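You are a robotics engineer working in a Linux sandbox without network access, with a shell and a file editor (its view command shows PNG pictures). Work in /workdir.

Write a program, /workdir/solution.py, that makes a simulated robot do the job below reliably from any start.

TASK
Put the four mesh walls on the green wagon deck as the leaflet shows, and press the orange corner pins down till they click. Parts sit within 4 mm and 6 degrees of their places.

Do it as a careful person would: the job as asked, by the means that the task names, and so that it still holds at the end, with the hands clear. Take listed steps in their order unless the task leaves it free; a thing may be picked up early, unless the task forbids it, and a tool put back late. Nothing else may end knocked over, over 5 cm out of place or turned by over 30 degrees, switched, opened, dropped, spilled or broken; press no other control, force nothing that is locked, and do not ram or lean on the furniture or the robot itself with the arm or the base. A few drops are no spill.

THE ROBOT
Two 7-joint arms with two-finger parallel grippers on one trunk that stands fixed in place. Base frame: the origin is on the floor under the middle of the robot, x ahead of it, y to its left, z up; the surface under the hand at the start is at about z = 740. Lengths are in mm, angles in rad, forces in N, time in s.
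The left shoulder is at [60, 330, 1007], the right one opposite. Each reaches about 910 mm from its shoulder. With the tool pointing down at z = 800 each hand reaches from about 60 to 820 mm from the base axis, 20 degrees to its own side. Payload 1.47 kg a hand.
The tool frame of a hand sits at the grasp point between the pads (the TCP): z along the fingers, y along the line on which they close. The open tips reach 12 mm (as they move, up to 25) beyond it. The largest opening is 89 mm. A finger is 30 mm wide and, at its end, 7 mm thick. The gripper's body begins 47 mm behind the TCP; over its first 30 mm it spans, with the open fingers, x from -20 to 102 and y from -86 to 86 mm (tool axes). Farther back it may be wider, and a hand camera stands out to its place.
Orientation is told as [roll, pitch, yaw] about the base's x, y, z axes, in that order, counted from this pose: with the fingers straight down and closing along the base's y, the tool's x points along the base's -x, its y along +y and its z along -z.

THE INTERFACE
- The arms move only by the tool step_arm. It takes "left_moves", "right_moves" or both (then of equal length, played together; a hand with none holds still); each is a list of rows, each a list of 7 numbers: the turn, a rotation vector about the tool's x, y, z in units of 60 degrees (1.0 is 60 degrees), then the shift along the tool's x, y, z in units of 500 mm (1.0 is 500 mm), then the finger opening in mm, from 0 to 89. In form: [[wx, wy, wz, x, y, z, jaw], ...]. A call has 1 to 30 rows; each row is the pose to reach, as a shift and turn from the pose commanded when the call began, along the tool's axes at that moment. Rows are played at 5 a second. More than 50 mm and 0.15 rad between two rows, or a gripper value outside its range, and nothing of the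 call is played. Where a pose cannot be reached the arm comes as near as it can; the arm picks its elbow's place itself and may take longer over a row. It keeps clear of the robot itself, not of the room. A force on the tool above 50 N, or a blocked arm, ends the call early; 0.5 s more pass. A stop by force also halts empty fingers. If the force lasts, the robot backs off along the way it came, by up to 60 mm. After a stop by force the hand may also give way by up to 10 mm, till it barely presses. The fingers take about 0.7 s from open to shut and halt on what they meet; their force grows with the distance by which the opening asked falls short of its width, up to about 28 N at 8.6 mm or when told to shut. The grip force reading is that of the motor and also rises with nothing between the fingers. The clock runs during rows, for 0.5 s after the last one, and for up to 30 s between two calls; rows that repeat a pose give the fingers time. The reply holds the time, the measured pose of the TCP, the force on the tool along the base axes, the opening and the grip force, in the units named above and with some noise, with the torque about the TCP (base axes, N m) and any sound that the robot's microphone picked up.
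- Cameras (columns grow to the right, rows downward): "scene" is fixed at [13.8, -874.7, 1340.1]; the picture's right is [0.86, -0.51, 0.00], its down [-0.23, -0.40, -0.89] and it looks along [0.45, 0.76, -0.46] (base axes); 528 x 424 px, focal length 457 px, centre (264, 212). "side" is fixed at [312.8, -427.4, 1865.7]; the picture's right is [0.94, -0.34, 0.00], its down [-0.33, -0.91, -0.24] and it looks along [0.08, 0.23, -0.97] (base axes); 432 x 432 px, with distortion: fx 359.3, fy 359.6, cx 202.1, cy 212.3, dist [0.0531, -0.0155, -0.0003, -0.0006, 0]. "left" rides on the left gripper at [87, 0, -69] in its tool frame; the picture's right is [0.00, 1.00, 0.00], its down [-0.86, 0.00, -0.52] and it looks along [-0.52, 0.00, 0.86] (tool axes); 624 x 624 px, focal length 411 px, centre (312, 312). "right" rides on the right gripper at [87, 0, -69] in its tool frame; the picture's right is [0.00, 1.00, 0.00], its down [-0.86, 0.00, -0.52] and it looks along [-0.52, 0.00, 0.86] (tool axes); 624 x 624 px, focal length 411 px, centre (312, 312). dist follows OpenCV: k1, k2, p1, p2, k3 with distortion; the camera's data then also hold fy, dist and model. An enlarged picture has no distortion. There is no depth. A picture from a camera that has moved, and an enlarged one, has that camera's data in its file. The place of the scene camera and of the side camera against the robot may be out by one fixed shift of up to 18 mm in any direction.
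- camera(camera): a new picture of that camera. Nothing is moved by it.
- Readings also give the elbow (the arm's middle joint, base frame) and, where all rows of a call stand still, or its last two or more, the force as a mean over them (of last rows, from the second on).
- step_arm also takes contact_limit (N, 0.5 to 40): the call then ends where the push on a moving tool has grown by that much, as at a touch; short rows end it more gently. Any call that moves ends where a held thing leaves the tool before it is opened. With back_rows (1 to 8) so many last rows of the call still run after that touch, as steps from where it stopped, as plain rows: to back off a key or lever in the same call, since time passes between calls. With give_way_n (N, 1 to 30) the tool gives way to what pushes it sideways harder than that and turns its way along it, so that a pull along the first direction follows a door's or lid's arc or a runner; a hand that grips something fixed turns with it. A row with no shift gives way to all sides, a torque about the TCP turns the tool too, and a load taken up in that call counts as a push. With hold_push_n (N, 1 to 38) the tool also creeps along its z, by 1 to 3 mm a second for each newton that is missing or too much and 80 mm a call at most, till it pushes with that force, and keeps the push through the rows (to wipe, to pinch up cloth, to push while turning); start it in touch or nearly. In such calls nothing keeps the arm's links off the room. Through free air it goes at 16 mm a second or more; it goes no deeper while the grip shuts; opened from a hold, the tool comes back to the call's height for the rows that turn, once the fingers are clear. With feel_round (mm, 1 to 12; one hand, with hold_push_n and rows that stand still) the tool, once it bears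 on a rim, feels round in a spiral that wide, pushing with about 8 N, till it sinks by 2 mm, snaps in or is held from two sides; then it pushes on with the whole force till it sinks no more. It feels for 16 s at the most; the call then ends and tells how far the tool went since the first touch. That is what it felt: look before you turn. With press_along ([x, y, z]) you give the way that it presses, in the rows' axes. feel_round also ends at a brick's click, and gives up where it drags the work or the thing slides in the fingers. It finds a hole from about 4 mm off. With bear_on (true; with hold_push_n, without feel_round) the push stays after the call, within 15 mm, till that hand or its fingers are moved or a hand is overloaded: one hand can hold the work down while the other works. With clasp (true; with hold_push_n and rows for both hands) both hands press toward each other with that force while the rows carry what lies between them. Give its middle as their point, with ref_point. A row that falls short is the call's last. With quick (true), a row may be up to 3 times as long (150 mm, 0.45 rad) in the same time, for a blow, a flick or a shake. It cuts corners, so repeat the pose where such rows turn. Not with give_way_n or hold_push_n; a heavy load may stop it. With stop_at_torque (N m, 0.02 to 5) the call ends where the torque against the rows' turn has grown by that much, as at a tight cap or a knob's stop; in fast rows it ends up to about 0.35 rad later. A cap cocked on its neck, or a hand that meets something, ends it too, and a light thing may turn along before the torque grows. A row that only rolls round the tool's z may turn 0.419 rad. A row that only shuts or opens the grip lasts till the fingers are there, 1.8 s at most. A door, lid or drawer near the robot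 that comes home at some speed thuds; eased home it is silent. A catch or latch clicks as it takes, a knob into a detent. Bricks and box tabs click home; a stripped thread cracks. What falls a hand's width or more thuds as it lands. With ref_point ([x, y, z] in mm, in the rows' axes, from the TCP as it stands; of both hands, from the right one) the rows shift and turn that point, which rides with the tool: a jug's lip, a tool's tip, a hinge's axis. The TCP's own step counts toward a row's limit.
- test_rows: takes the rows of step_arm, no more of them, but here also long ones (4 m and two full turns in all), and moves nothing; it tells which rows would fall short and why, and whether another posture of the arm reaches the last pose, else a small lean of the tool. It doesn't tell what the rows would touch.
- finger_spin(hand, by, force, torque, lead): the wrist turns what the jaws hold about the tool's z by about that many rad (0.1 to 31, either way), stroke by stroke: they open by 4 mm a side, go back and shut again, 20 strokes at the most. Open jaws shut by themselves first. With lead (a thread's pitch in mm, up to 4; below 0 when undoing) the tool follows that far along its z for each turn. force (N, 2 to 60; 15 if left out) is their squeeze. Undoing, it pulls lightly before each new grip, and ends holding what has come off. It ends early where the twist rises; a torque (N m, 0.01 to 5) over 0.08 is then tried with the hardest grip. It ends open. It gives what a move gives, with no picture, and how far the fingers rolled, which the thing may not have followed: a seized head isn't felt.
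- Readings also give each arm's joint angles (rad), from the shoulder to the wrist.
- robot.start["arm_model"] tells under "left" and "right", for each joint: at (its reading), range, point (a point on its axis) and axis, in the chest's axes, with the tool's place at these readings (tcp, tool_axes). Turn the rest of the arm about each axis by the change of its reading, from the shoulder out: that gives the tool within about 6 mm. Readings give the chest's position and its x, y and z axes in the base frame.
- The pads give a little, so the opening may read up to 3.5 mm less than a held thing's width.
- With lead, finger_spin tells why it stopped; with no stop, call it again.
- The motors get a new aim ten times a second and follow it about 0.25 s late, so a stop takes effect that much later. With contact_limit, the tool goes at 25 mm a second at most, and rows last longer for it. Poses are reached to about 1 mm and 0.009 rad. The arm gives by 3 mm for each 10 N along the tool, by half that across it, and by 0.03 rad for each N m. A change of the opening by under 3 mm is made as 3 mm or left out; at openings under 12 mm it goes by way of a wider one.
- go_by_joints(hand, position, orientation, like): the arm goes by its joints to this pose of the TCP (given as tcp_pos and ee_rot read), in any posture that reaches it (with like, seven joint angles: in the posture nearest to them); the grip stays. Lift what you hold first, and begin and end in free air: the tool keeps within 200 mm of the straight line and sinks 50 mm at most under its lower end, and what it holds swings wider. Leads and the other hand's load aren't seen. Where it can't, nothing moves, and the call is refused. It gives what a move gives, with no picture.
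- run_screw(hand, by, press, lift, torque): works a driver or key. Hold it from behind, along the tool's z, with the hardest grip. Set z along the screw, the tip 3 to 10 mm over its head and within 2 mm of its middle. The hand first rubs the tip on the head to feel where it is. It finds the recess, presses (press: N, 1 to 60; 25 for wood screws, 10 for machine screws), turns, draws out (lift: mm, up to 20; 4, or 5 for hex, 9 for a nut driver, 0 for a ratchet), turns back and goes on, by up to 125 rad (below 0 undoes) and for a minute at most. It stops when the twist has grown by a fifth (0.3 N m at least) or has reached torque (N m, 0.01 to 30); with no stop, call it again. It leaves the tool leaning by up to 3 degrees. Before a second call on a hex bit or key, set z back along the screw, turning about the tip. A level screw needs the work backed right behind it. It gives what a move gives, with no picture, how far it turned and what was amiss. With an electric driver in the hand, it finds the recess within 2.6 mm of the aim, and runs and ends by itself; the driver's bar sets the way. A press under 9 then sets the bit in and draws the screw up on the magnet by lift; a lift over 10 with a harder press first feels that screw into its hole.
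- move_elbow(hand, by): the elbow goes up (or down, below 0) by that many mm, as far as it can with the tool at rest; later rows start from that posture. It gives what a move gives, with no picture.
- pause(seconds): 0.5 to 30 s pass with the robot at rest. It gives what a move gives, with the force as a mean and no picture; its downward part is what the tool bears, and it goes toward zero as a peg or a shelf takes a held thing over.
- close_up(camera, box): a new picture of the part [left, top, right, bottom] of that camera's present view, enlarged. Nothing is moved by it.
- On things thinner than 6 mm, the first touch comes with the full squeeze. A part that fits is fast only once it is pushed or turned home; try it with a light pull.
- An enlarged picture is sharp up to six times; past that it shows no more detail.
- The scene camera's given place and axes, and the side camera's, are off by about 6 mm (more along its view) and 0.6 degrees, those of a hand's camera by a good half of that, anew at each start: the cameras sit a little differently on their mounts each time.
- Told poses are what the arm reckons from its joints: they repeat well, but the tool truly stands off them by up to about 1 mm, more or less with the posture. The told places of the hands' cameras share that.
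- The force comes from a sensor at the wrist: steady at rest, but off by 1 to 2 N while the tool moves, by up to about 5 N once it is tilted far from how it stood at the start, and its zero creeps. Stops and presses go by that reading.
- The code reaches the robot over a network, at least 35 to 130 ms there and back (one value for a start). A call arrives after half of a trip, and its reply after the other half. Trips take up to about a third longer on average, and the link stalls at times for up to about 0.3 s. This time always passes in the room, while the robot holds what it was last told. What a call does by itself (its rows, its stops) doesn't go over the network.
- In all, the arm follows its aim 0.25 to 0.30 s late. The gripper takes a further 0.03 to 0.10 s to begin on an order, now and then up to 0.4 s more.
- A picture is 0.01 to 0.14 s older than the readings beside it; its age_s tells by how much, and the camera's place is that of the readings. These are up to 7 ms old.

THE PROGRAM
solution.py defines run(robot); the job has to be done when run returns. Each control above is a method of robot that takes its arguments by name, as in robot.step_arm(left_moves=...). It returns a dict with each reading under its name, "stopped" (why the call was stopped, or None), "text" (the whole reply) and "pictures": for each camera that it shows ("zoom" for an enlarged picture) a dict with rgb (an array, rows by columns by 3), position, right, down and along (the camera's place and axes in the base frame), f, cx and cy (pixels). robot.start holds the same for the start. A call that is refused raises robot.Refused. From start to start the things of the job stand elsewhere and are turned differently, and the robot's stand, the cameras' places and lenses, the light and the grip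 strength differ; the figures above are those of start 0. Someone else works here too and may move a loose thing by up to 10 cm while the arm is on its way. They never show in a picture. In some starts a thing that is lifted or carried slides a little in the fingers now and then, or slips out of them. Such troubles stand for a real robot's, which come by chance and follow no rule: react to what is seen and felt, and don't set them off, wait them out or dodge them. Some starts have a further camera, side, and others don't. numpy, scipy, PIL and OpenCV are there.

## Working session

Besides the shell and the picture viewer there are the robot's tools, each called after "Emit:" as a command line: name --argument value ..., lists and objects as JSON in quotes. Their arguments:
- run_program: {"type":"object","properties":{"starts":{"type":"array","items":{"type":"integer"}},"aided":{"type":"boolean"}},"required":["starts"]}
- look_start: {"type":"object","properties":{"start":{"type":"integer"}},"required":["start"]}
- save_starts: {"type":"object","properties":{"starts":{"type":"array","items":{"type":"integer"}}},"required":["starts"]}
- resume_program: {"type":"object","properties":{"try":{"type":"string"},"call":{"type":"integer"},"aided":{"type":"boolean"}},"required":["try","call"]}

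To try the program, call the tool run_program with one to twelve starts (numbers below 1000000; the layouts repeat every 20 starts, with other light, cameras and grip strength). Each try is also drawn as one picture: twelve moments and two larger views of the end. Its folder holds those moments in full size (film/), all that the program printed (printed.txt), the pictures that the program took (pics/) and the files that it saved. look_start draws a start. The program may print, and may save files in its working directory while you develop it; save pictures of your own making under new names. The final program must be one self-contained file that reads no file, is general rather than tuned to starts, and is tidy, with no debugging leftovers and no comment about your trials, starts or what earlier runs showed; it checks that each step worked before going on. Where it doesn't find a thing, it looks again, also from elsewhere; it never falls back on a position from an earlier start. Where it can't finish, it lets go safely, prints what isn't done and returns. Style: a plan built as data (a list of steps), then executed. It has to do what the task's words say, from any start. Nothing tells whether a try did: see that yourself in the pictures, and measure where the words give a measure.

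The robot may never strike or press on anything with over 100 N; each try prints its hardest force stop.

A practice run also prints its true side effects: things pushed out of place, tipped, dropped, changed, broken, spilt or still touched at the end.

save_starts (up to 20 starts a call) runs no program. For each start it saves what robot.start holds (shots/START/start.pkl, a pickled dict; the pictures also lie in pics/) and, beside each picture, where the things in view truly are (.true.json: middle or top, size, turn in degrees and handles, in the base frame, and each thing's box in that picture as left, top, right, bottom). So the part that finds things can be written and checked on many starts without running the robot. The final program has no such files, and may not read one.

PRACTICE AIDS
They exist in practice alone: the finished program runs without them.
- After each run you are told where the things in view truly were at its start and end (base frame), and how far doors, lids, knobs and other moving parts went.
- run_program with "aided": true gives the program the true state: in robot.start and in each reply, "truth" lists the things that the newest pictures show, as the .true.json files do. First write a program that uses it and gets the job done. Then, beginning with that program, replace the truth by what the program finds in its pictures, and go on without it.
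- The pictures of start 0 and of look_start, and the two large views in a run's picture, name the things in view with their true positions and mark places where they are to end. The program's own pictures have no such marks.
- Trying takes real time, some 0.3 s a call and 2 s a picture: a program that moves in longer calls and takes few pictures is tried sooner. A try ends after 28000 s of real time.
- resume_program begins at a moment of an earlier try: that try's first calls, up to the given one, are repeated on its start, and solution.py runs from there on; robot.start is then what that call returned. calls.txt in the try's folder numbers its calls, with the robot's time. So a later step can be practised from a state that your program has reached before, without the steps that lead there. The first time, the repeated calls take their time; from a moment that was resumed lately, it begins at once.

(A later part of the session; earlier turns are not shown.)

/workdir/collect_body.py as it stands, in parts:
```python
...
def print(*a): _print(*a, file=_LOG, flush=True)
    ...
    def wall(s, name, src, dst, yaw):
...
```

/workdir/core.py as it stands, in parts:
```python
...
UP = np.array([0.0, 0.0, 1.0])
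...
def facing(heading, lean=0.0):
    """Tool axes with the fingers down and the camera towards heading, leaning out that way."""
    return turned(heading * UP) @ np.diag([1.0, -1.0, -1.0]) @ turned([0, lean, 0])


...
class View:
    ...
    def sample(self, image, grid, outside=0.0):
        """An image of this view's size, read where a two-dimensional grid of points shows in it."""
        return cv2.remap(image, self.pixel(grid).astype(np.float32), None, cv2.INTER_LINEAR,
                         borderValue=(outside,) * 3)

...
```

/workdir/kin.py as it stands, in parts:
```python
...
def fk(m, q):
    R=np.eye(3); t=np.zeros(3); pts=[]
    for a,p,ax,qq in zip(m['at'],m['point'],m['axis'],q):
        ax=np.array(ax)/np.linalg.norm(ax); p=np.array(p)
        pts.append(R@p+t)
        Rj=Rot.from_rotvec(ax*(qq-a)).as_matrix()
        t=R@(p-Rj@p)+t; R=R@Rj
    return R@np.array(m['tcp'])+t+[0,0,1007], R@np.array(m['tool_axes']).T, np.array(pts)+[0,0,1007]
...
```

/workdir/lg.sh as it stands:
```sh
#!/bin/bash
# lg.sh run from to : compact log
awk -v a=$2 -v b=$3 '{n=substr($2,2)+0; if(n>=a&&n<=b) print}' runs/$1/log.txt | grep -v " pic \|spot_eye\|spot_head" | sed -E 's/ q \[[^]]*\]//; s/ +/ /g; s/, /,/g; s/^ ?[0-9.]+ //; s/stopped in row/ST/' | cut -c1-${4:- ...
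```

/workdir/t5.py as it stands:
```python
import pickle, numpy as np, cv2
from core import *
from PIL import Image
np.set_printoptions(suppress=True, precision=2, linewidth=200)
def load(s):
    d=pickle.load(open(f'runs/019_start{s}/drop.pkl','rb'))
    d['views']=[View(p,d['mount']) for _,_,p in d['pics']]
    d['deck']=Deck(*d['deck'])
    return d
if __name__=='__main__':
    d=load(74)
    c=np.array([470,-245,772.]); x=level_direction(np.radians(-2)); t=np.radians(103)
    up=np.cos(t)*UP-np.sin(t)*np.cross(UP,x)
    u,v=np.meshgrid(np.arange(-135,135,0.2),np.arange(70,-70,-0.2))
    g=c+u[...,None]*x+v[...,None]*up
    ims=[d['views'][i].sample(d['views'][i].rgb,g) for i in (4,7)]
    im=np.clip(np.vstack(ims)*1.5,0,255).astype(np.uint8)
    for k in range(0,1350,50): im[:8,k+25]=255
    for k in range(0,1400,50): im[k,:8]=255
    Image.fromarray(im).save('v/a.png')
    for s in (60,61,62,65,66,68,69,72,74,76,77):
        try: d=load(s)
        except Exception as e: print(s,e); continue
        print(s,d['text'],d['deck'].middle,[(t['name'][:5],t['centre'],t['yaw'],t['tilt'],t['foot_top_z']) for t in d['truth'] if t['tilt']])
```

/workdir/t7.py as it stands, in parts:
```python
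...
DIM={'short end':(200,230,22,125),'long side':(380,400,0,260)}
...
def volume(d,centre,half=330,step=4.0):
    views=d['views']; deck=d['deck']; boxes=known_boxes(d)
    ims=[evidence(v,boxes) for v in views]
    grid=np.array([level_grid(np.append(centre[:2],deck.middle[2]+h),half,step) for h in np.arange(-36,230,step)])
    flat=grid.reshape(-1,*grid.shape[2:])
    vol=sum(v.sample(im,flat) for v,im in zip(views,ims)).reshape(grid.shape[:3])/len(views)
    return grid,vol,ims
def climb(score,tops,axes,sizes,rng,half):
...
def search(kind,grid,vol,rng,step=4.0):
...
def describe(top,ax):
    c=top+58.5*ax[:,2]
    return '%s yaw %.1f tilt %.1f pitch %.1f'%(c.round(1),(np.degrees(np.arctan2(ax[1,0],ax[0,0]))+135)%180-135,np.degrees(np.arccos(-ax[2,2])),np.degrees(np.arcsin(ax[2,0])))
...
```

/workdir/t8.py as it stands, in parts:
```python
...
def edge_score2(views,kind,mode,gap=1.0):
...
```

```bash
cd /workdir && cat > t9.py <<'E'
from t8 import *
import t7
for s in (61,66,76,72,74):
    d=load(s); kind=d['walls'][d['index']][0]
    grid,vol,ims=volume(d,d['where'])
    rng=np.random.default_rng(1); top0,ax0,sc=search(kind,grid,vol,rng)
    old=DIM[kind]
    for dl in (-14,-10,-6,0,4):
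        DIM[kind]=(old[0]+dl,*old[1:])
        r=climb(edge_score2(d['views'],kind,'both'),np.tile(top0,(60,1)),np.tile(ax0,(60,1,1)),np.geomspace(6,0.3,70),rng,DIM[kind][0]/2)
        print(s,DIM[kind][0],describe(*r[:2]),'%.3f'%r[2])
    DIM[kind]=old
    if s==66:
        top,ax=r[:2]
        u,v=np.meshgrid(np.arange(-220,220,0.3),np.arange(-15,130,0.3))
        g=top+u[...,None]*ax[:,0]+v[...,None]*ax[:,2]
        ims=[d['views'][i].sample(d['views'][i].rgb,g) for i in (3,5,6)]
        im=np.clip(np.vstack(ims)*1.5,0,255).astype(np.uint8)
        Image.fromarray(im).save('v/a.png')
E
python3 t9.py
```

```text
61 366 [ 560.9 -249.   808.5] yaw -89.7 tilt 19.3 pitch -0.1 0.270
61 370 [ 561.  -249.   807.8] yaw -89.7 tilt 19.1 pitch -0.1 0.279
61 374 [ 560.9 -249.3  807.8] yaw -89.7 tilt 19.0 pitch 0.1 0.271
61 380 [ 560.8 -249.1  807.9] yaw -89.7 tilt 19.1 pitch 0.1 0.252
61 384 [ 560.9 -249.6  807.8] yaw -89.7 tilt 19.1 pitch 0.2 0.242
66 366 [521.6 320.5 814. ] yaw -90.3 tilt 33.3 pitch 0.4 0.261
66 370 [521.7 320.4 813.4] yaw -90.4 tilt 33.3 pitch 0.5 0.272
66 374 [521.6 320.2 813.7] yaw -90.4 tilt 33.3 pitch 0.6 0.268
66 380 [521.6 320.3 813.5] yaw -90.3 tilt 33.4 pitch 0.6 0.243
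66 384 [521.6 320.5 813.5] yaw -90.3 tilt 33.4 pitch 0.5 0.233
76 366 [623.3 169.2 814.5] yaw -90.1 tilt 31.6 pitch -0.1 0.256
76 370 [623.4 169.4 814.8] yaw -90.0 tilt 31.6 pitch -0.1 0.264
76 374 [623.2 169.3 814.5] yaw -90.1 tilt 31.6 pitch -0.0 0.253
76 380 [623.3 169.4 814.6] yaw -90.1 tilt 31.7 pitch 0.0 0.232
76 384 [623.2 169.5 814.5] yaw -90.1 tilt 31.6 pitch 0.0 0.224
72 366 [ 541.8 -173.1  820.6] yaw -88.5 tilt 6.1 pitch 3.8 0.223
72 370 [ 541.7 -172.9  820.5] yaw -88.5 tilt 5.9 pitch 3.6 0.226
72 374 [ 541.7 -172.5  821. ] yaw -88.5 tilt 6.3 pitch 4.2 0.222
72 380 [ 541.8 -172.2  820.6] yaw -88.5 tilt 6.2 pitch 4.0 0.208
72 384 [ 541.7 -173.2  820.8] yaw -88.5 tilt 6.0 pitch 3.7 0.203
74 186 [ 467.9 -244.4  772.6] yaw -1.7 tilt 103.4 pitch -1.1 0.383
74 190 [ 468.  -244.4  773.5] yaw -1.6 tilt 103.5 pitch -0.8 0.392
74 194 [ 468.1 -244.4  773.5] yaw -1.6 tilt 103.7 pitch -0.8 0.407
74 200 [ 467.9 -244.4  773. ] yaw -1.5 tilt 103.4 pitch -0.7 0.444
74 204 [ 467.9 -244.5  772. ] yaw -1.6 tilt 103.5 pitch -0.8 0.441
```

View /workdir/v/a.png

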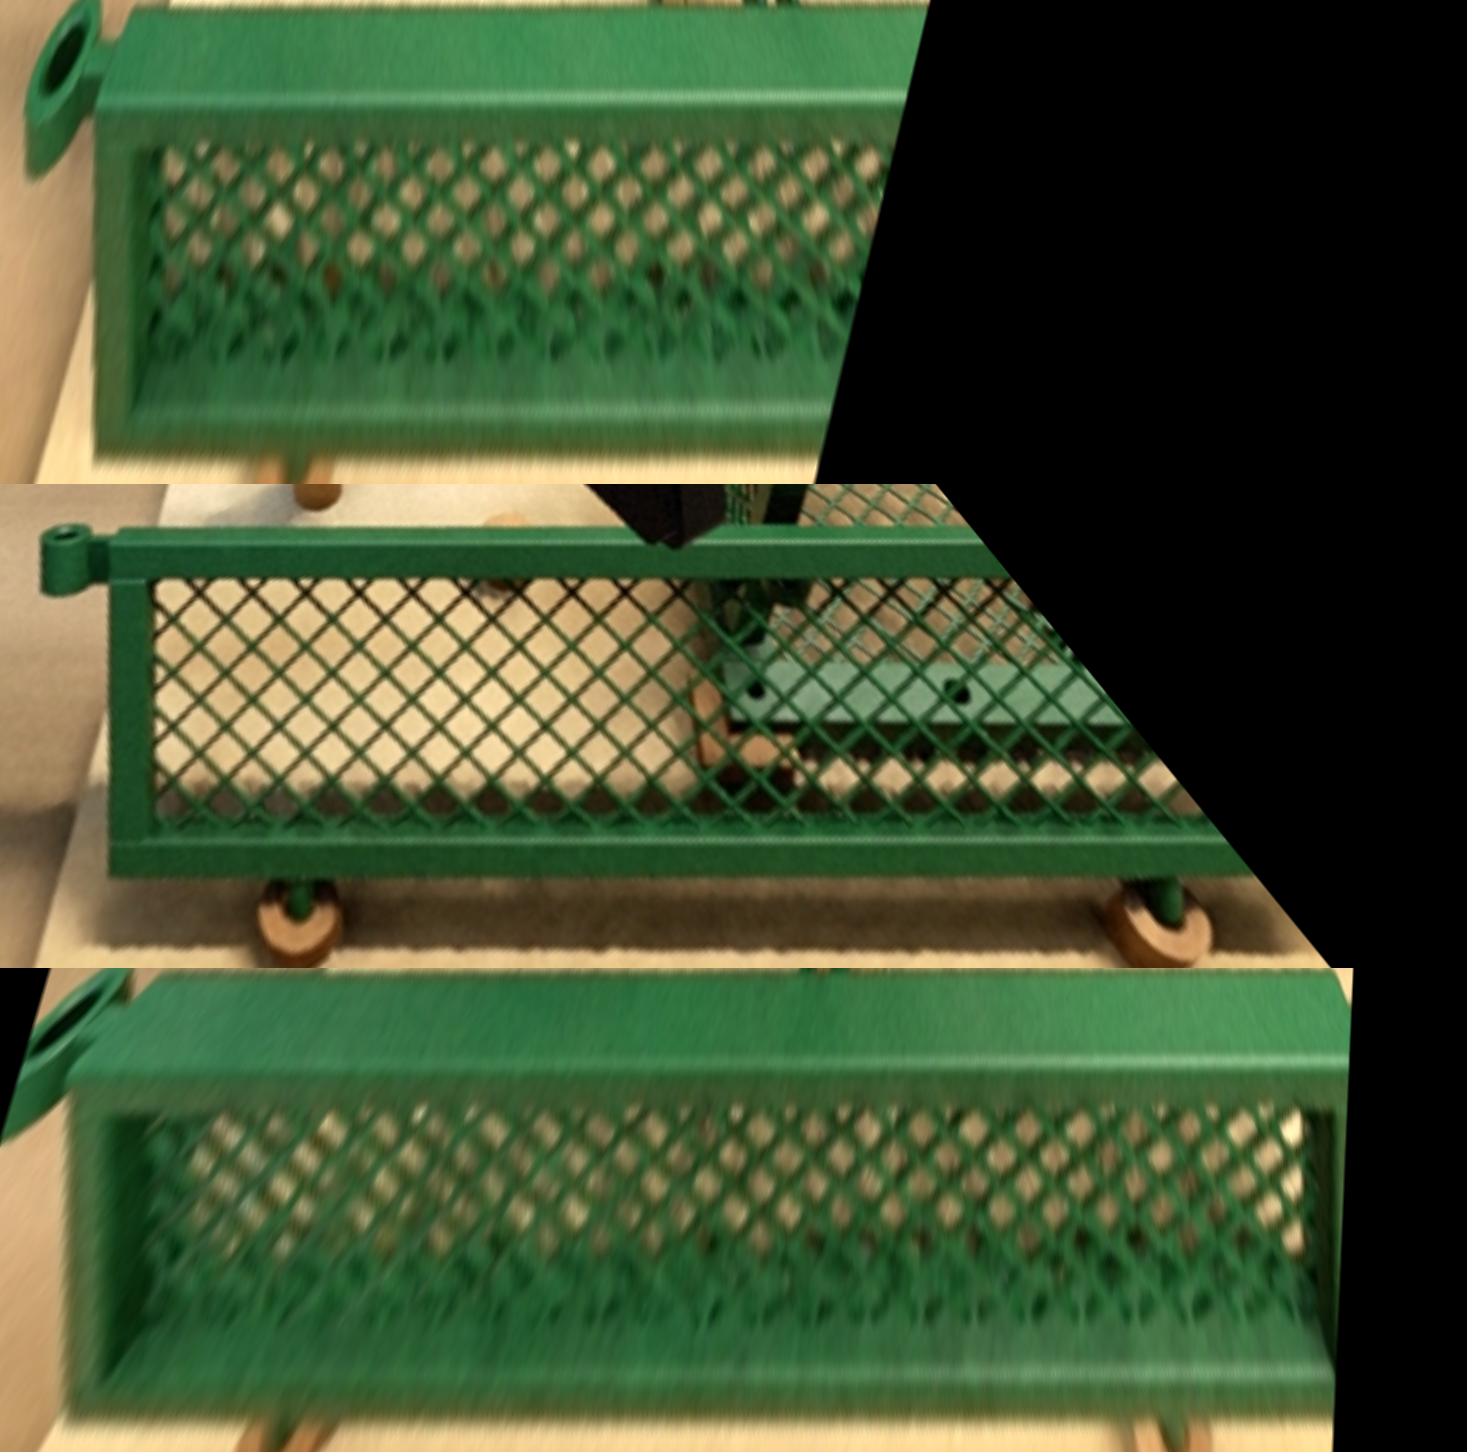

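```bash
cd /workdir
cat kin.py; grep -n "snap" runs/017_start4[1235]/log.txt | sed -E 's/ q \[[^]]*\]//; s/ +/ /g' | cut -c1-200 | head -8; ./lg.sh 017_start49 295 330 | head -50
```

```text
import numpy as np, pickle
from scipy.spatial.transform import Rotation as Rot
from scipy.optimize import least_squares
def fk(m, q):
    R=np.eye(3); t=np.zeros(3); pts=[]
    for a,p,ax,qq in zip(m['at'],m['point'],m['axis'],q):
        ax=np.array(ax)/np.linalg.norm(ax); p=np.array(p)
        pts.append(R@p+t)
        Rj=Rot.from_rotvec(ax*(qq-a)).as_matrix()
        t=R@(p-Rj@p)+t; R=R@Rj
    return R@np.array(m['tcp'])+t+[0,0,1007], R@np.array(m['tool_axes']).T, np.array(pts)+[0,0,1007]
def ik(m,p,R,q0):
    def f(q):
        a,B,_=fk(m,q)
        return np.r_[a-p,300*Rot.from_matrix(B@R.T).as_rotvec(), 5*q[2]]
    return least_squares(f,q0,bounds=np.array(m['range']).T)
if __name__=="__main__":
    from lib0 import rpy
    for i in range(20):
        s=pickle.load(open(f'shots/{i}/start.pkl','rb'))
        print(i,s['left_joint angles'],s['right_joint angles'])
    for side,sg in (('left',1),('right',-1)):
        m=s['arm_model'][side]
        for p,y in (([420,sg*300,1080],180),([259,-sg*100,872],90),([259,-sg*100,872],270),([651,sg*120,872],90),([651,sg*120,872],270),([308,sg*265,885],180),([308,sg*465,885],180),([259,sg*100,885],180),([259,sg*300,885],180)):
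            r=ik(m,np.array(p),rpy(0,0,np.radians(y)),[0,-.3,0,1.8,0,1.4,0])
            print(side,p,y,r.x.round(2),round(r.cost,2),fk(m,r.x)[2][3].round())
runs/017_start41/log.txt:331: 324.9 #222 step l [310.1 99.2 918.1] [0.003, 0.002, -1.575] F [-0.8, 0.6, 17.7] T [-0.01, 0.08, -0.01] w 0.0 heard: snap
runs/017_start41/log.txt:397: 384.5 #269 step l [539.3 99.6 919.6] [0.005, 0.0, -1.572] F [0.2, 0.5, 9.3] T [-0.03, 0.0, -0.02] w 0.0 heard: snap
runs/017_start41/log.txt:461: 442.1 #314 step r [ 309.6 -298.9 917.9] [-0.004, 0.002, 1.566] F [-3.0, -1.0, 16.6] T [-0.22, 0.04, -0.02] w 0.0 heard: snap
runs/017_start41/log.txt:526: 499.1 #360 step r [ 540.4 -300. 918.9] [-0.004, 0.002, 1.569] F [0.3, 0.8, 10.9] T [-0.16, -0.02, 0.0] w 0.0 heard: snap
runs/017_start42/log.txt:390: 377.2 #265 step l [259. 200. 917.5] [0.005, -0.001, -1.573] F [0.4, 1.4, 16.0] T [0.0, -0.06, 0.02] w 0.0 heard: snap
runs/017_start42/log.txt:459: 441.4 #315 step l [489. 199.8 917. ] [-0.001, 0.002, -1.573] F [-0.1, 1.5, 13.0] T [0.0, 0.0, -0.02] w 0.0 heard: snap
runs/017_start42/log.txt:524: 503.0 #361 step r [ 259.6 -200.4 919.3] [0.0, 0.0, 1.569] F [2.0, -3.9, 11.2] T [-0.07, -0.06, 0.03] w 0.0 heard: snap
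runs/017_start42/log.txt:593: 567.4 #411 step r [ 489. -199.7 919.3] [-0.002, 0.0, 1.573] F [1.1, -0.6, 16.2] T [0.01, 0.0, 0.02] w 0.0 heard: snap
#295 step l [ 289.5 37.5 1051.7] [-0.007,0.295,-1.574] F [-0.7,-0.5,0.0] T [0.06,-0.12,-0.05] w 88.8 
#296 pinpoint (.,[259.42,99.47,953.35],[1.0,0.0,0.0],.) -> [258.53,98.54,949.93]
#297 step l [ 259.1 98.9 1051.3] [0.0,0.002,-1.572] F [0.4,-0.2,0.0] T [0.04,0.05,0.0] w 0.0 
#298 step l [259.9 100.3 994.7] [0.005,0.005,-1.564] F [0.5,-0.3,0.4] T [0.04,0.06,0.0] w 0.0 
#299 step l [260.1 99.1 994.6] [0.005,0.005,-1.564] F [0.5,-0.1,0.3] T [0.01,0.07,0.0] w 0.0 
#300 step l [260. 99.1 994.6] [0.005,0.005,-1.564] F [0.4,-0.2,0.3] T [0.02,0.05,0.0] w 0.0 
#301 step l [259.7 99.5 980.8] [0.005,0.005,-1.564] F [0.5,-0.4,0.1] T [0.06,0.07,-0.01] w 0.0 ST 5 (left hand): the force on the tool changed 
#302 step l [259.6 99.1 977.4] [0.009,0.004,-1.564] F [0.4,0.3,4.9] T [0.0,0.02,-0.01] w 0.0 
#303 step l [260.2 98.8 974.8] [0.002,-0.002,-1.569] F [0.3,0.5,11.5] T [0.02,0.02,-0.01] w 0.0 
#304 step l [260.6 97.9 973.2] [0.007,-0.005,-1.571] F [0.0,0.5,20.2] T [0.03,0.07,0.0] w 0.0 
#305 step l [259.3 100.1 963.7] [0.005,-0.003,-1.569] F [0.2,-0.3,14.1] T [0.03,-0.02,-0.01] w 0.0 
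#306 step l [258.8 99.6 958. ] [0.005,-0.003,-1.569] F [0.6,-0.3,13.8] T [0.04,0.05,-0.01] w 0.0 
#307 step l [259.5 99.6 952.1] [0.005,-0.003,-1.569] F [0.5,-0.2,14.0] T [0.03,0.05,0.0] w 0.0 
#308 step l [259.4 99.7 946.1] [0.002,-0.002,-1.569] F [0.3,-0.6,13.6] T [0.03,0.01,-0.02] w 0.0 
#309 step l [259.5 99.4 940.1] [0.002,-0.002,-1.569] F [0.3,-0.1,13.9] T [0.02,0.02,-0.01] w 0.0 
#310 step l [259.3 99.5 933.9] [0.002,-0.002,-1.569] F [0.3,-0.2,14.1] T [0.03,0.03,-0.01] w 0.0 
#311 step l [259.1 99.6 928. ] [0.002,-0.002,-1.569] F [0.9,-0.1,13.8] T [0.03,0.02,-0.01] w 0.0 
#312 step l [259.9 100.2 922.6] [0.002,0.0,-1.569] F [0.4,1.7,15.3] T [0.09,0.01,-0.01] w 0.0 
#313 step l [259.7 100.4 917.8] [0.003,-0.002,-1.569] F [0.6,0.6,17.4] T [0.08,0.03,-0.01] w 0.0 heard: snap
#313 press_pin (.,.,[258.53,98.54,958.93],[259.42,99.47,873.35],[[-0.0,1.0,-0.0],[1.0,0.0,0.0],[0.0,0.0,-1.0]]) -> True
#314 step l [ 259.8 101.5 1008.9] [-0.006,0.004,-1.569] F [0.4,-0.2,0.1] T [0.04,0.04,0.0] w 0.0 
#315 step l [ 228.3 36.3 1001.6] [-0.003,0.298,-1.571] F [-0.5,-0.1,0.3] T [0.01,-0.09,-0.04] w 88.8 
#317 step l [ 290. 37.3 1001.9] [-0.005,0.297,-1.573] F [-0.4,-0.6,0.3] T [0.07,-0.08,-0.01] w 88.8 
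#318 pinpoint (.,[259.42,99.47,884.8],[1.0,0.0,0.0],.) -> [258.34,99.24,887.31]
#318 carry_out (.,the near left pin) -> True
#319 step l [ 289.8 36.6 1070.4] [-0.002,0.304,-1.571] F [-0.5,-0.2,0.1] T [0.02,-0.08,-0.04] w 88.8 
#320 go_b l [ 379.7 520.5 1099.7] [0.002,0.002,-3.136] F [0.3,-0.2,0.1] T [0.03,0.02,0.0] w 88.8 
#320 STEP the far left pin
#321 step l [ 321.7 219.4 1000.9] [-0.002,0.298,-2.363] F [0.1,-0.6,0.4] T [0.07,0.0,0.02] w 88.8 
#323 step l [ 384.5 219.3 1002.7] [-0.003,0.298,-2.361] F [0.0,-0.6,0.5] T [0.07,0.0,0.01] w 88.8 
#324 pinpoint (.,[397.99,263.86,873.35],[1.0,0.0,0.0],.) -> [397.85,265.16,877.46]
#325 step l [ 397.2 265.9 1002.1] [0.007,0.0,-1.564] F [0.6,-0.3,-0.1] T [0.06,0.07,-0.01] w 47.6 
#326 step l [397.5 264.9 922.9] [-0.005,0.001,-1.565] F [0.4,-0.4,0.4] T [0.05,0.05,0.0] w 47.6 
#327 step l [398.3 265. 872.3] [0.002,0.002,-1.574] F [0.3,-0.4,0.1] T [0.07,0.03,0.0] w 47.6 
#328 step l [398.3 265. 872.4] [0.002,0.002,-1.574] F [0.3,-0.4,0.1] T [0.08,0.04,0.0] w 19.6 
#329 step l [397.7 264.9 902.1] [0.004,0.002,-1.574] F [0.6,-0.3,-0.4] T [0.06,0.05,-0.01] w 19.6 
#329 take (.,[397.85,265.16,872.46],[[-0.0,1.0,-0.0],[1.0,0.0,0.0],[0.0,0.0,-1.0]],20) -> None
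#330 step l [ 398.1 265.8 1041.3] [0.002,0.002,-1.574] F [0.4,-0.3,-0.4] T [0.05,0.04,-0.01] w 19.6 
```

```bash
cd /workdir && cat > t10.py <<'E'
from kin import *
from core import facing, turned, UP
np.set_printoptions(suppress=True, precision=2, linewidth=200)
s=pickle.load(open('shots/0/start.pkl','rb'))
for side,sg in (('left',1),('right',-1)):
    m=s['arm_model'][side]; print(side,np.array(m['range']).T, np.array(m['point']).round().tolist(), m['tcp'])
    def best(p,R,name):
        sols=[]
        for q3 in (-0.8,-0.4,0,0.4,0.8):
            def f(q):
                a,B,_=fk(m,q); return np.r_[a-p,300*Rot.from_matrix(B@R.T).as_rotvec(),20*(q[2]-q3),0.2*(q-[-0.5,-0.4,0,2.1,0,1.43,-0.5])]
            r=least_squares(f,[0,-.4,q3,2.1,0,1.43,-0.5],bounds=np.array(m['range']).T)
            if q3==0 or abs(q3)==0.8: print('  ',name,p,r.x,round(r.cost,1),'elbow',fk(m,r.x)[2][3].round())
    for x in (400,):
        best(np.array([x,sg*20,1280.]),facing(0),'B above h0')
        best(np.array([x,sg*20,1280.]),facing(-sg*np.pi/2),'B above in')
        best(np.array([x,sg*20,1110.]),facing(-sg*np.pi/2,np.pi/2),'A horiz cam up')
        best(np.array([x,sg*120,1110.]),facing(-sg*np.pi/2,np.pi/2),'A horiz back')
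        best(np.array([x,sg*240,1110.]),facing(-sg*np.pi/2,np.pi/2),'A horiz back')
E
python3 t10.py
```

```text
left [[-3.05 -2.02 -3.05 -0.05 -3.05 -1.66 -3.05]
 [ 3.05  2.06  3.05  3.16  3.05  3.11  3.05]] [[60.0, 330.0, 0.0], [60.0, 330.0, 0.0], [9.0, 390.0, 282.0], [49.0, 359.0, 296.0], [321.0, 145.0, 358.0], [321.0, 145.0, 358.0], [380.0, 97.0, 261.0]] [379.8, 97.1, 110.8]
   B above h0 [ 400.   20. 1280.] [ 1.09  0.43 -0.8   0.56  0.39  2.24  0.58] 0.2 elbow [ 165.  210. 1258.]
   B above h0 [ 400.   20. 1280.] [ 0.74  0.36  0.    0.58 -0.    2.2   0.74] 0.1 elbow [ 173.  227. 1263.]
   B above h0 [ 400.   20. 1280.] [ 0.39  0.43  0.8   0.56 -0.39  2.24  0.89] 0.1 elbow [ 189.  236. 1258.]
   B above in [ 400.   20. 1280.] [ 1.09  0.43 -0.8   0.55  0.39  2.24 -0.99] 0.1 elbow [ 166.  210. 1258.]
   B above in [ 400.   20. 1280.] [ 0.74  0.36  0.    0.58 -0.    2.2  -0.83] 0.1 elbow [ 173.  227. 1262.]
   B above in [ 400.   20. 1280.] [ 0.39  0.43  0.8   0.56 -0.39  2.24 -0.68] 0.1 elbow [ 189.  236. 1258.]
   A horiz cam up [ 400.   20. 1110.] [ 1.14 -0.43 -0.8   2.5   1.56  1.08 -2.25] 0.2 elbow [  57.  427. 1289.]
   A horiz cam up [ 400.   20. 1110.] [ 0.22 -0.29  0.    2.51  1.71  1.39 -2.23] 0.1 elbow [  29.  337. 1303.]
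   A horiz cam up [ 400.   20. 1110.] [-0.69 -0.44  0.8   2.52  1.86  1.7  -2.18] 0.1 elbow [  14.  243. 1288.]
   A horiz back [ 400.  120. 1110.] [ 0.79 -0.46 -0.8   2.54  1.33  1.34 -2.18] 0.1 elbow [  18.  426. 1286.]
   A horiz back [ 400.  120. 1110.] [-0.13 -0.3   0.    2.52  1.49  1.67 -2.23] 0.1 elbow [  23.  325. 1302.]
   A horiz back [ 400.  120. 1110.] [-1.05 -0.46  0.8   2.52  1.65  2.01 -2.23] 0.1 elbow [  45.  227. 1286.]
   A horiz back [ 400.  240. 1110.] [ 0.36 -0.25 -0.8   2.4   1.17  1.8  -2.23] 0.1 elbow [  38.  378. 1300.]
   A horiz back [ 400.  240. 1110.] [-0.51 -0.17 -0.    2.38  1.25  1.97 -2.28] 0.1 elbow [  63.  332. 1305.]
   A horiz back [ 400.  240. 1110.] [-1.37 -0.24  0.8   2.37  1.32  2.13 -2.33] 0.1 elbow [  90.  288. 1300.]
right [[-3.05 -2.02 -3.05 -0.05 -3.05 -1.66 -3.05]
 [ 3.05  2.06  3.05  3.16  3.05  3.11  3.05]] [[60.0, -330.0, 0.0], [60.0, -330.0, 0.0], [-18.0, -163.0, 228.0], [27.0, -175.0, 252.0], [344.0, -305.0, 328.0], [344.0, -305.0, 328.0], [412.0, -340.0, 231.0]] [411.6, -340.2, 81.1]
   B above h0 [ 400.  -20. 1280.] [ 1.08  0.43 -0.8   0.55  0.39  2.24  0.58] 0.2 elbow [ 166. -210. 1258.]
   B above h0 [ 400.  -20. 1280.] [0.74 0.36 0.   0.58 0.   2.2  0.74] 0.1 elbow [ 173. -227. 1262.]
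   B above h0 [ 400.  -20. 1280.] [ 0.4   0.43  0.8   0.55 -0.39  2.24  0.89] 0.1 elbow [ 189. -235. 1258.]
   B above in [ 400.  -20. 1280.] [ 1.08  0.43 -0.8   0.55  0.39  2.24 -0.99] 0.1 elbow [ 166. -210. 1258.]
   B above in [ 400.  -20. 1280.] [ 0.74  0.36  0.    0.58  0.    2.2  -0.83] 0.1 elbow [ 173. -227. 1262.]
   B above in [ 400.  -20. 1280.] [ 0.39  0.43  0.8   0.55 -0.39  2.24 -0.68] 0.1 elbow [ 189. -235. 1258.]
   A horiz cam up [ 400.  -20. 1110.] [ 1.14 -0.43 -0.8   2.5   1.56  1.08 -2.25] 0.2 elbow [  57. -427. 1288.]
   A horiz cam up [ 400.  -20. 1110.] [ 0.22 -0.29  0.    2.51  1.71  1.4  -2.23] 0.1 elbow [  29. -337. 1303.]
   A horiz cam up [ 400.  -20. 1110.] [-0.69 -0.44  0.8   2.52  1.86  1.7  -2.18] 0.1 elbow [  14. -243. 1288.]
   A horiz back [ 400. -120. 1110.] [ 0.79 -0.46 -0.8   2.54  1.33  1.34 -2.18] 0.1 elbow [  18. -426. 1285.]
   A horiz back [ 400. -120. 1110.] [-0.13 -0.3   0.    2.53  1.49  1.67 -2.23] 0.1 elbow [  23. -325. 1302.]
   A horiz back [ 400. -120. 1110.] [-1.05 -0.46  0.8   2.53  1.65  2.01 -2.23] 0.1 elbow [  45. -227. 1286.]
   A horiz back [ 400. -240. 1110.] [ 0.36 -0.25 -0.8   2.4   1.17  1.8  -2.23] 0.1 elbow [  38. -378. 1300.]
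   A horiz back [ 400. -240. 1110.] [-0.51 -0.17 -0.    2.39  1.25  1.97 -2.28] 0.1 elbow [  63. -332. 1305.]
   A horiz back [ 400. -240. 1110.] [-1.37 -0.24  0.8   2.37  1.32  2.13 -2.33] 0.1 elbow [  90. -288. 1300.]
```

```bash
cd /workdir && grep -h "fit_deck ((\.)" runs/01[679]_*/log.txt | grep ", 10, " | sed -E 's/.*, ([0-9]+)\)$/\1/' | sort -n | uniq -c; grep -h "TROUBLE" runs/01[67]_*/log.txt | sed -E 's/.*TROUBLE//' | sort | uniq -c; ./lg.sh 019_start63 40 75 | cut -c1-150 | head -40
```

```text
      2 1
     18 2
     28 3
     75 4
      2  its pegs do not find their holes
      2  the fingers did not close on it
      7  the fingers met something on the way down
#41 step l [ 415.2 266. 1000.4] [0.002,0.298,3.142] F [0.3,-0.3,0.1] T [0.04,0.06,0.03] w 88.8 
#42 pinpoint (.,[477.39,236.33,849.86],[0.0,1.0,0.0],.) -> [484.1,235.51,847.51]
#43 step l [215.7 152.9 999.3] [0.0,0.298,-2.096] F [0.1,-0.2,0.1] T [0.04,0.02,0.03] w 88.8 
#45 step l [ 231.3 205.7 1001.3] [0.0,0.299,-1.832] F [-0.2,-0.4,-0.1] T [0.06,-0.04,0.02] w 88.8 
#46 pinpoint (.,[247.39,236.33,849.86],[0.0,1.0,0.0],.) -> [253.49,235.2,848.9]
#46 sight_wall (.,.,.,[[247.39,236.33,849.86],[477.39,236.33,849.86]]) -> [[253.49,235.2,848.9],[484.1,235.51,847.51]]
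#47 step l [ 362.2 149.5 1050.4] [-0.001,0.002,3.142] F [0.1,0.0,0.4] T [-0.01,0.01,0.01] w 88.8 
#48 fit_deck ((.),Deck([374.39,-49.67,771.86],0.04 deg),[-0.13,2.58,8.5,-0.01,0.0,-0.01],10,[10]) -> (Deck([373.97,-49.72,771.86],0.07 deg),[-0.13,2.5
#49 step l [368.2 235.8 986.6] [0.0,0.0,3.142] F [-0.2,-0.2,0.1] T [0.02,-0.03,0.0] w 39.9 
#50 step l [369.3 235.1 906.7] [-0.001,0.0,3.14] F [0.1,-0.2,0.3] T [0.02,0.01,0.0] w 39.9 
#51 step l [369.1 235.6 856. ] [0.0,0.0,3.14] F [-0.1,-0.1,0.3] T [0.03,-0.02,0.02] w 39.9 
#52 step l [369.1 235.6 856. ] [-0.002,0.0,-3.138] F [-0.1,-0.2,0.5] T [0.07,0.02,0.01] w 11.7 
#53 step l [368.6 235.7 885.7] [0.0,0.0,-3.138] F [0.0,0.0,-2.6] T [0.01,0.01,-0.01] w 11.7 
#53 take (.,[368.8,235.35,856.2],[[1.0,0.0,-0.0],[0.0,-1.0,-0.0],[-0.0,0.0,-1.0]],12) -> None
#54 step l [ 368.9 236.5 1040.3] [-0.002,0.0,-3.136] F [0.1,-0.3,-2.4] T [0.05,0.0,0.01] w 11.7 
#55 step l [ 373.5 149.2 1040.6] [-0.005,0.0,-3.138] F [0.2,-0.4,0.5] T [0.05,0.02,0.0] w 0.0 ST 4 (left hand): the held thing left the tool; heard: t
#56 step l [ 373.7 149.2 1040.2] [-0.002,0.0,-3.138] F [0.0,-0.2,0.1] T [0.04,0.0,0.0] w 27.9 
#57 step l [ 421.2 206.2 1000.4] [-0.004,0.302,3.142] F [-0.2,0.3,0.1] T [-0.04,0.01,0.0] w 88.8 
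#59 step l [ 421.5 265.1 1000.3] [0.002,0.3,-3.14] F [0.4,-0.5,0.3] T [0.07,0.1,0.04] w 88.8 
#60 pinpoint (.,[484.1,235.51,847.51],[-0.0,1.0,0.0],.) -> None
#60 sight_wall (.,.,.,[[253.49,235.2,848.9],[484.1,235.51,847.51]]) -> None
#61 step l [ 415.6 235. 1071.2] [0.0,0.302,-3.14] F [0.4,-0.3,0.3] T [0.05,0.1,0.04] w 88.8 
#63 step l [ 380. 286. 1069.4] [-0.002,0.298,-2.363] F [0.5,-0.3,0.0] T [0.05,0.08,0.05] w 88.8 
#65 step l [ 297.3 270.1 1070.4] [-0.002,0.302,-1.831] F [0.3,-0.2,0.0] T [0.04,0.02,0.03] w 88.8 
#67 step l [ 242.8 174.7 1070.7] [0.002,0.298,-1.832] F [0.0,-0.1,0.1] T [0.01,-0.01,0.03] w 88.8 
#69 step l [ 297.7 79.3 1070.6] [0.0,0.298,-1.832] F [0.1,0.1,0.0] T [0.0,0.01,0.02] w 88.8 
#71 step l [ 407.8 80.3 1070. ] [0.0,0.297,-1.833] F [0.1,-0.5,0.2] T [0.07,0.01,0.04] w 88.8 
#72 find_wall ([6],Deck([373.97,-49.72,771.86],0.07 deg),.,([[550.39,-67.67,871.86],[550.39,-467.67,871.86]],[[550.39,376.33,871.86],[550.39,-23.67,87
#73 step l [487.6 48.3 999.6] [-0.003,0.307,-1.833] F [0.0,-0.3,0.3] T [0.02,0.0,0.03] w 88.8 
#75 step l [ 532.5 54.9 1000.5] [0.005,0.294,-2.096] F [0.1,0.0,0.1] T [0.0,0.01,0.03] w 88.8 
```

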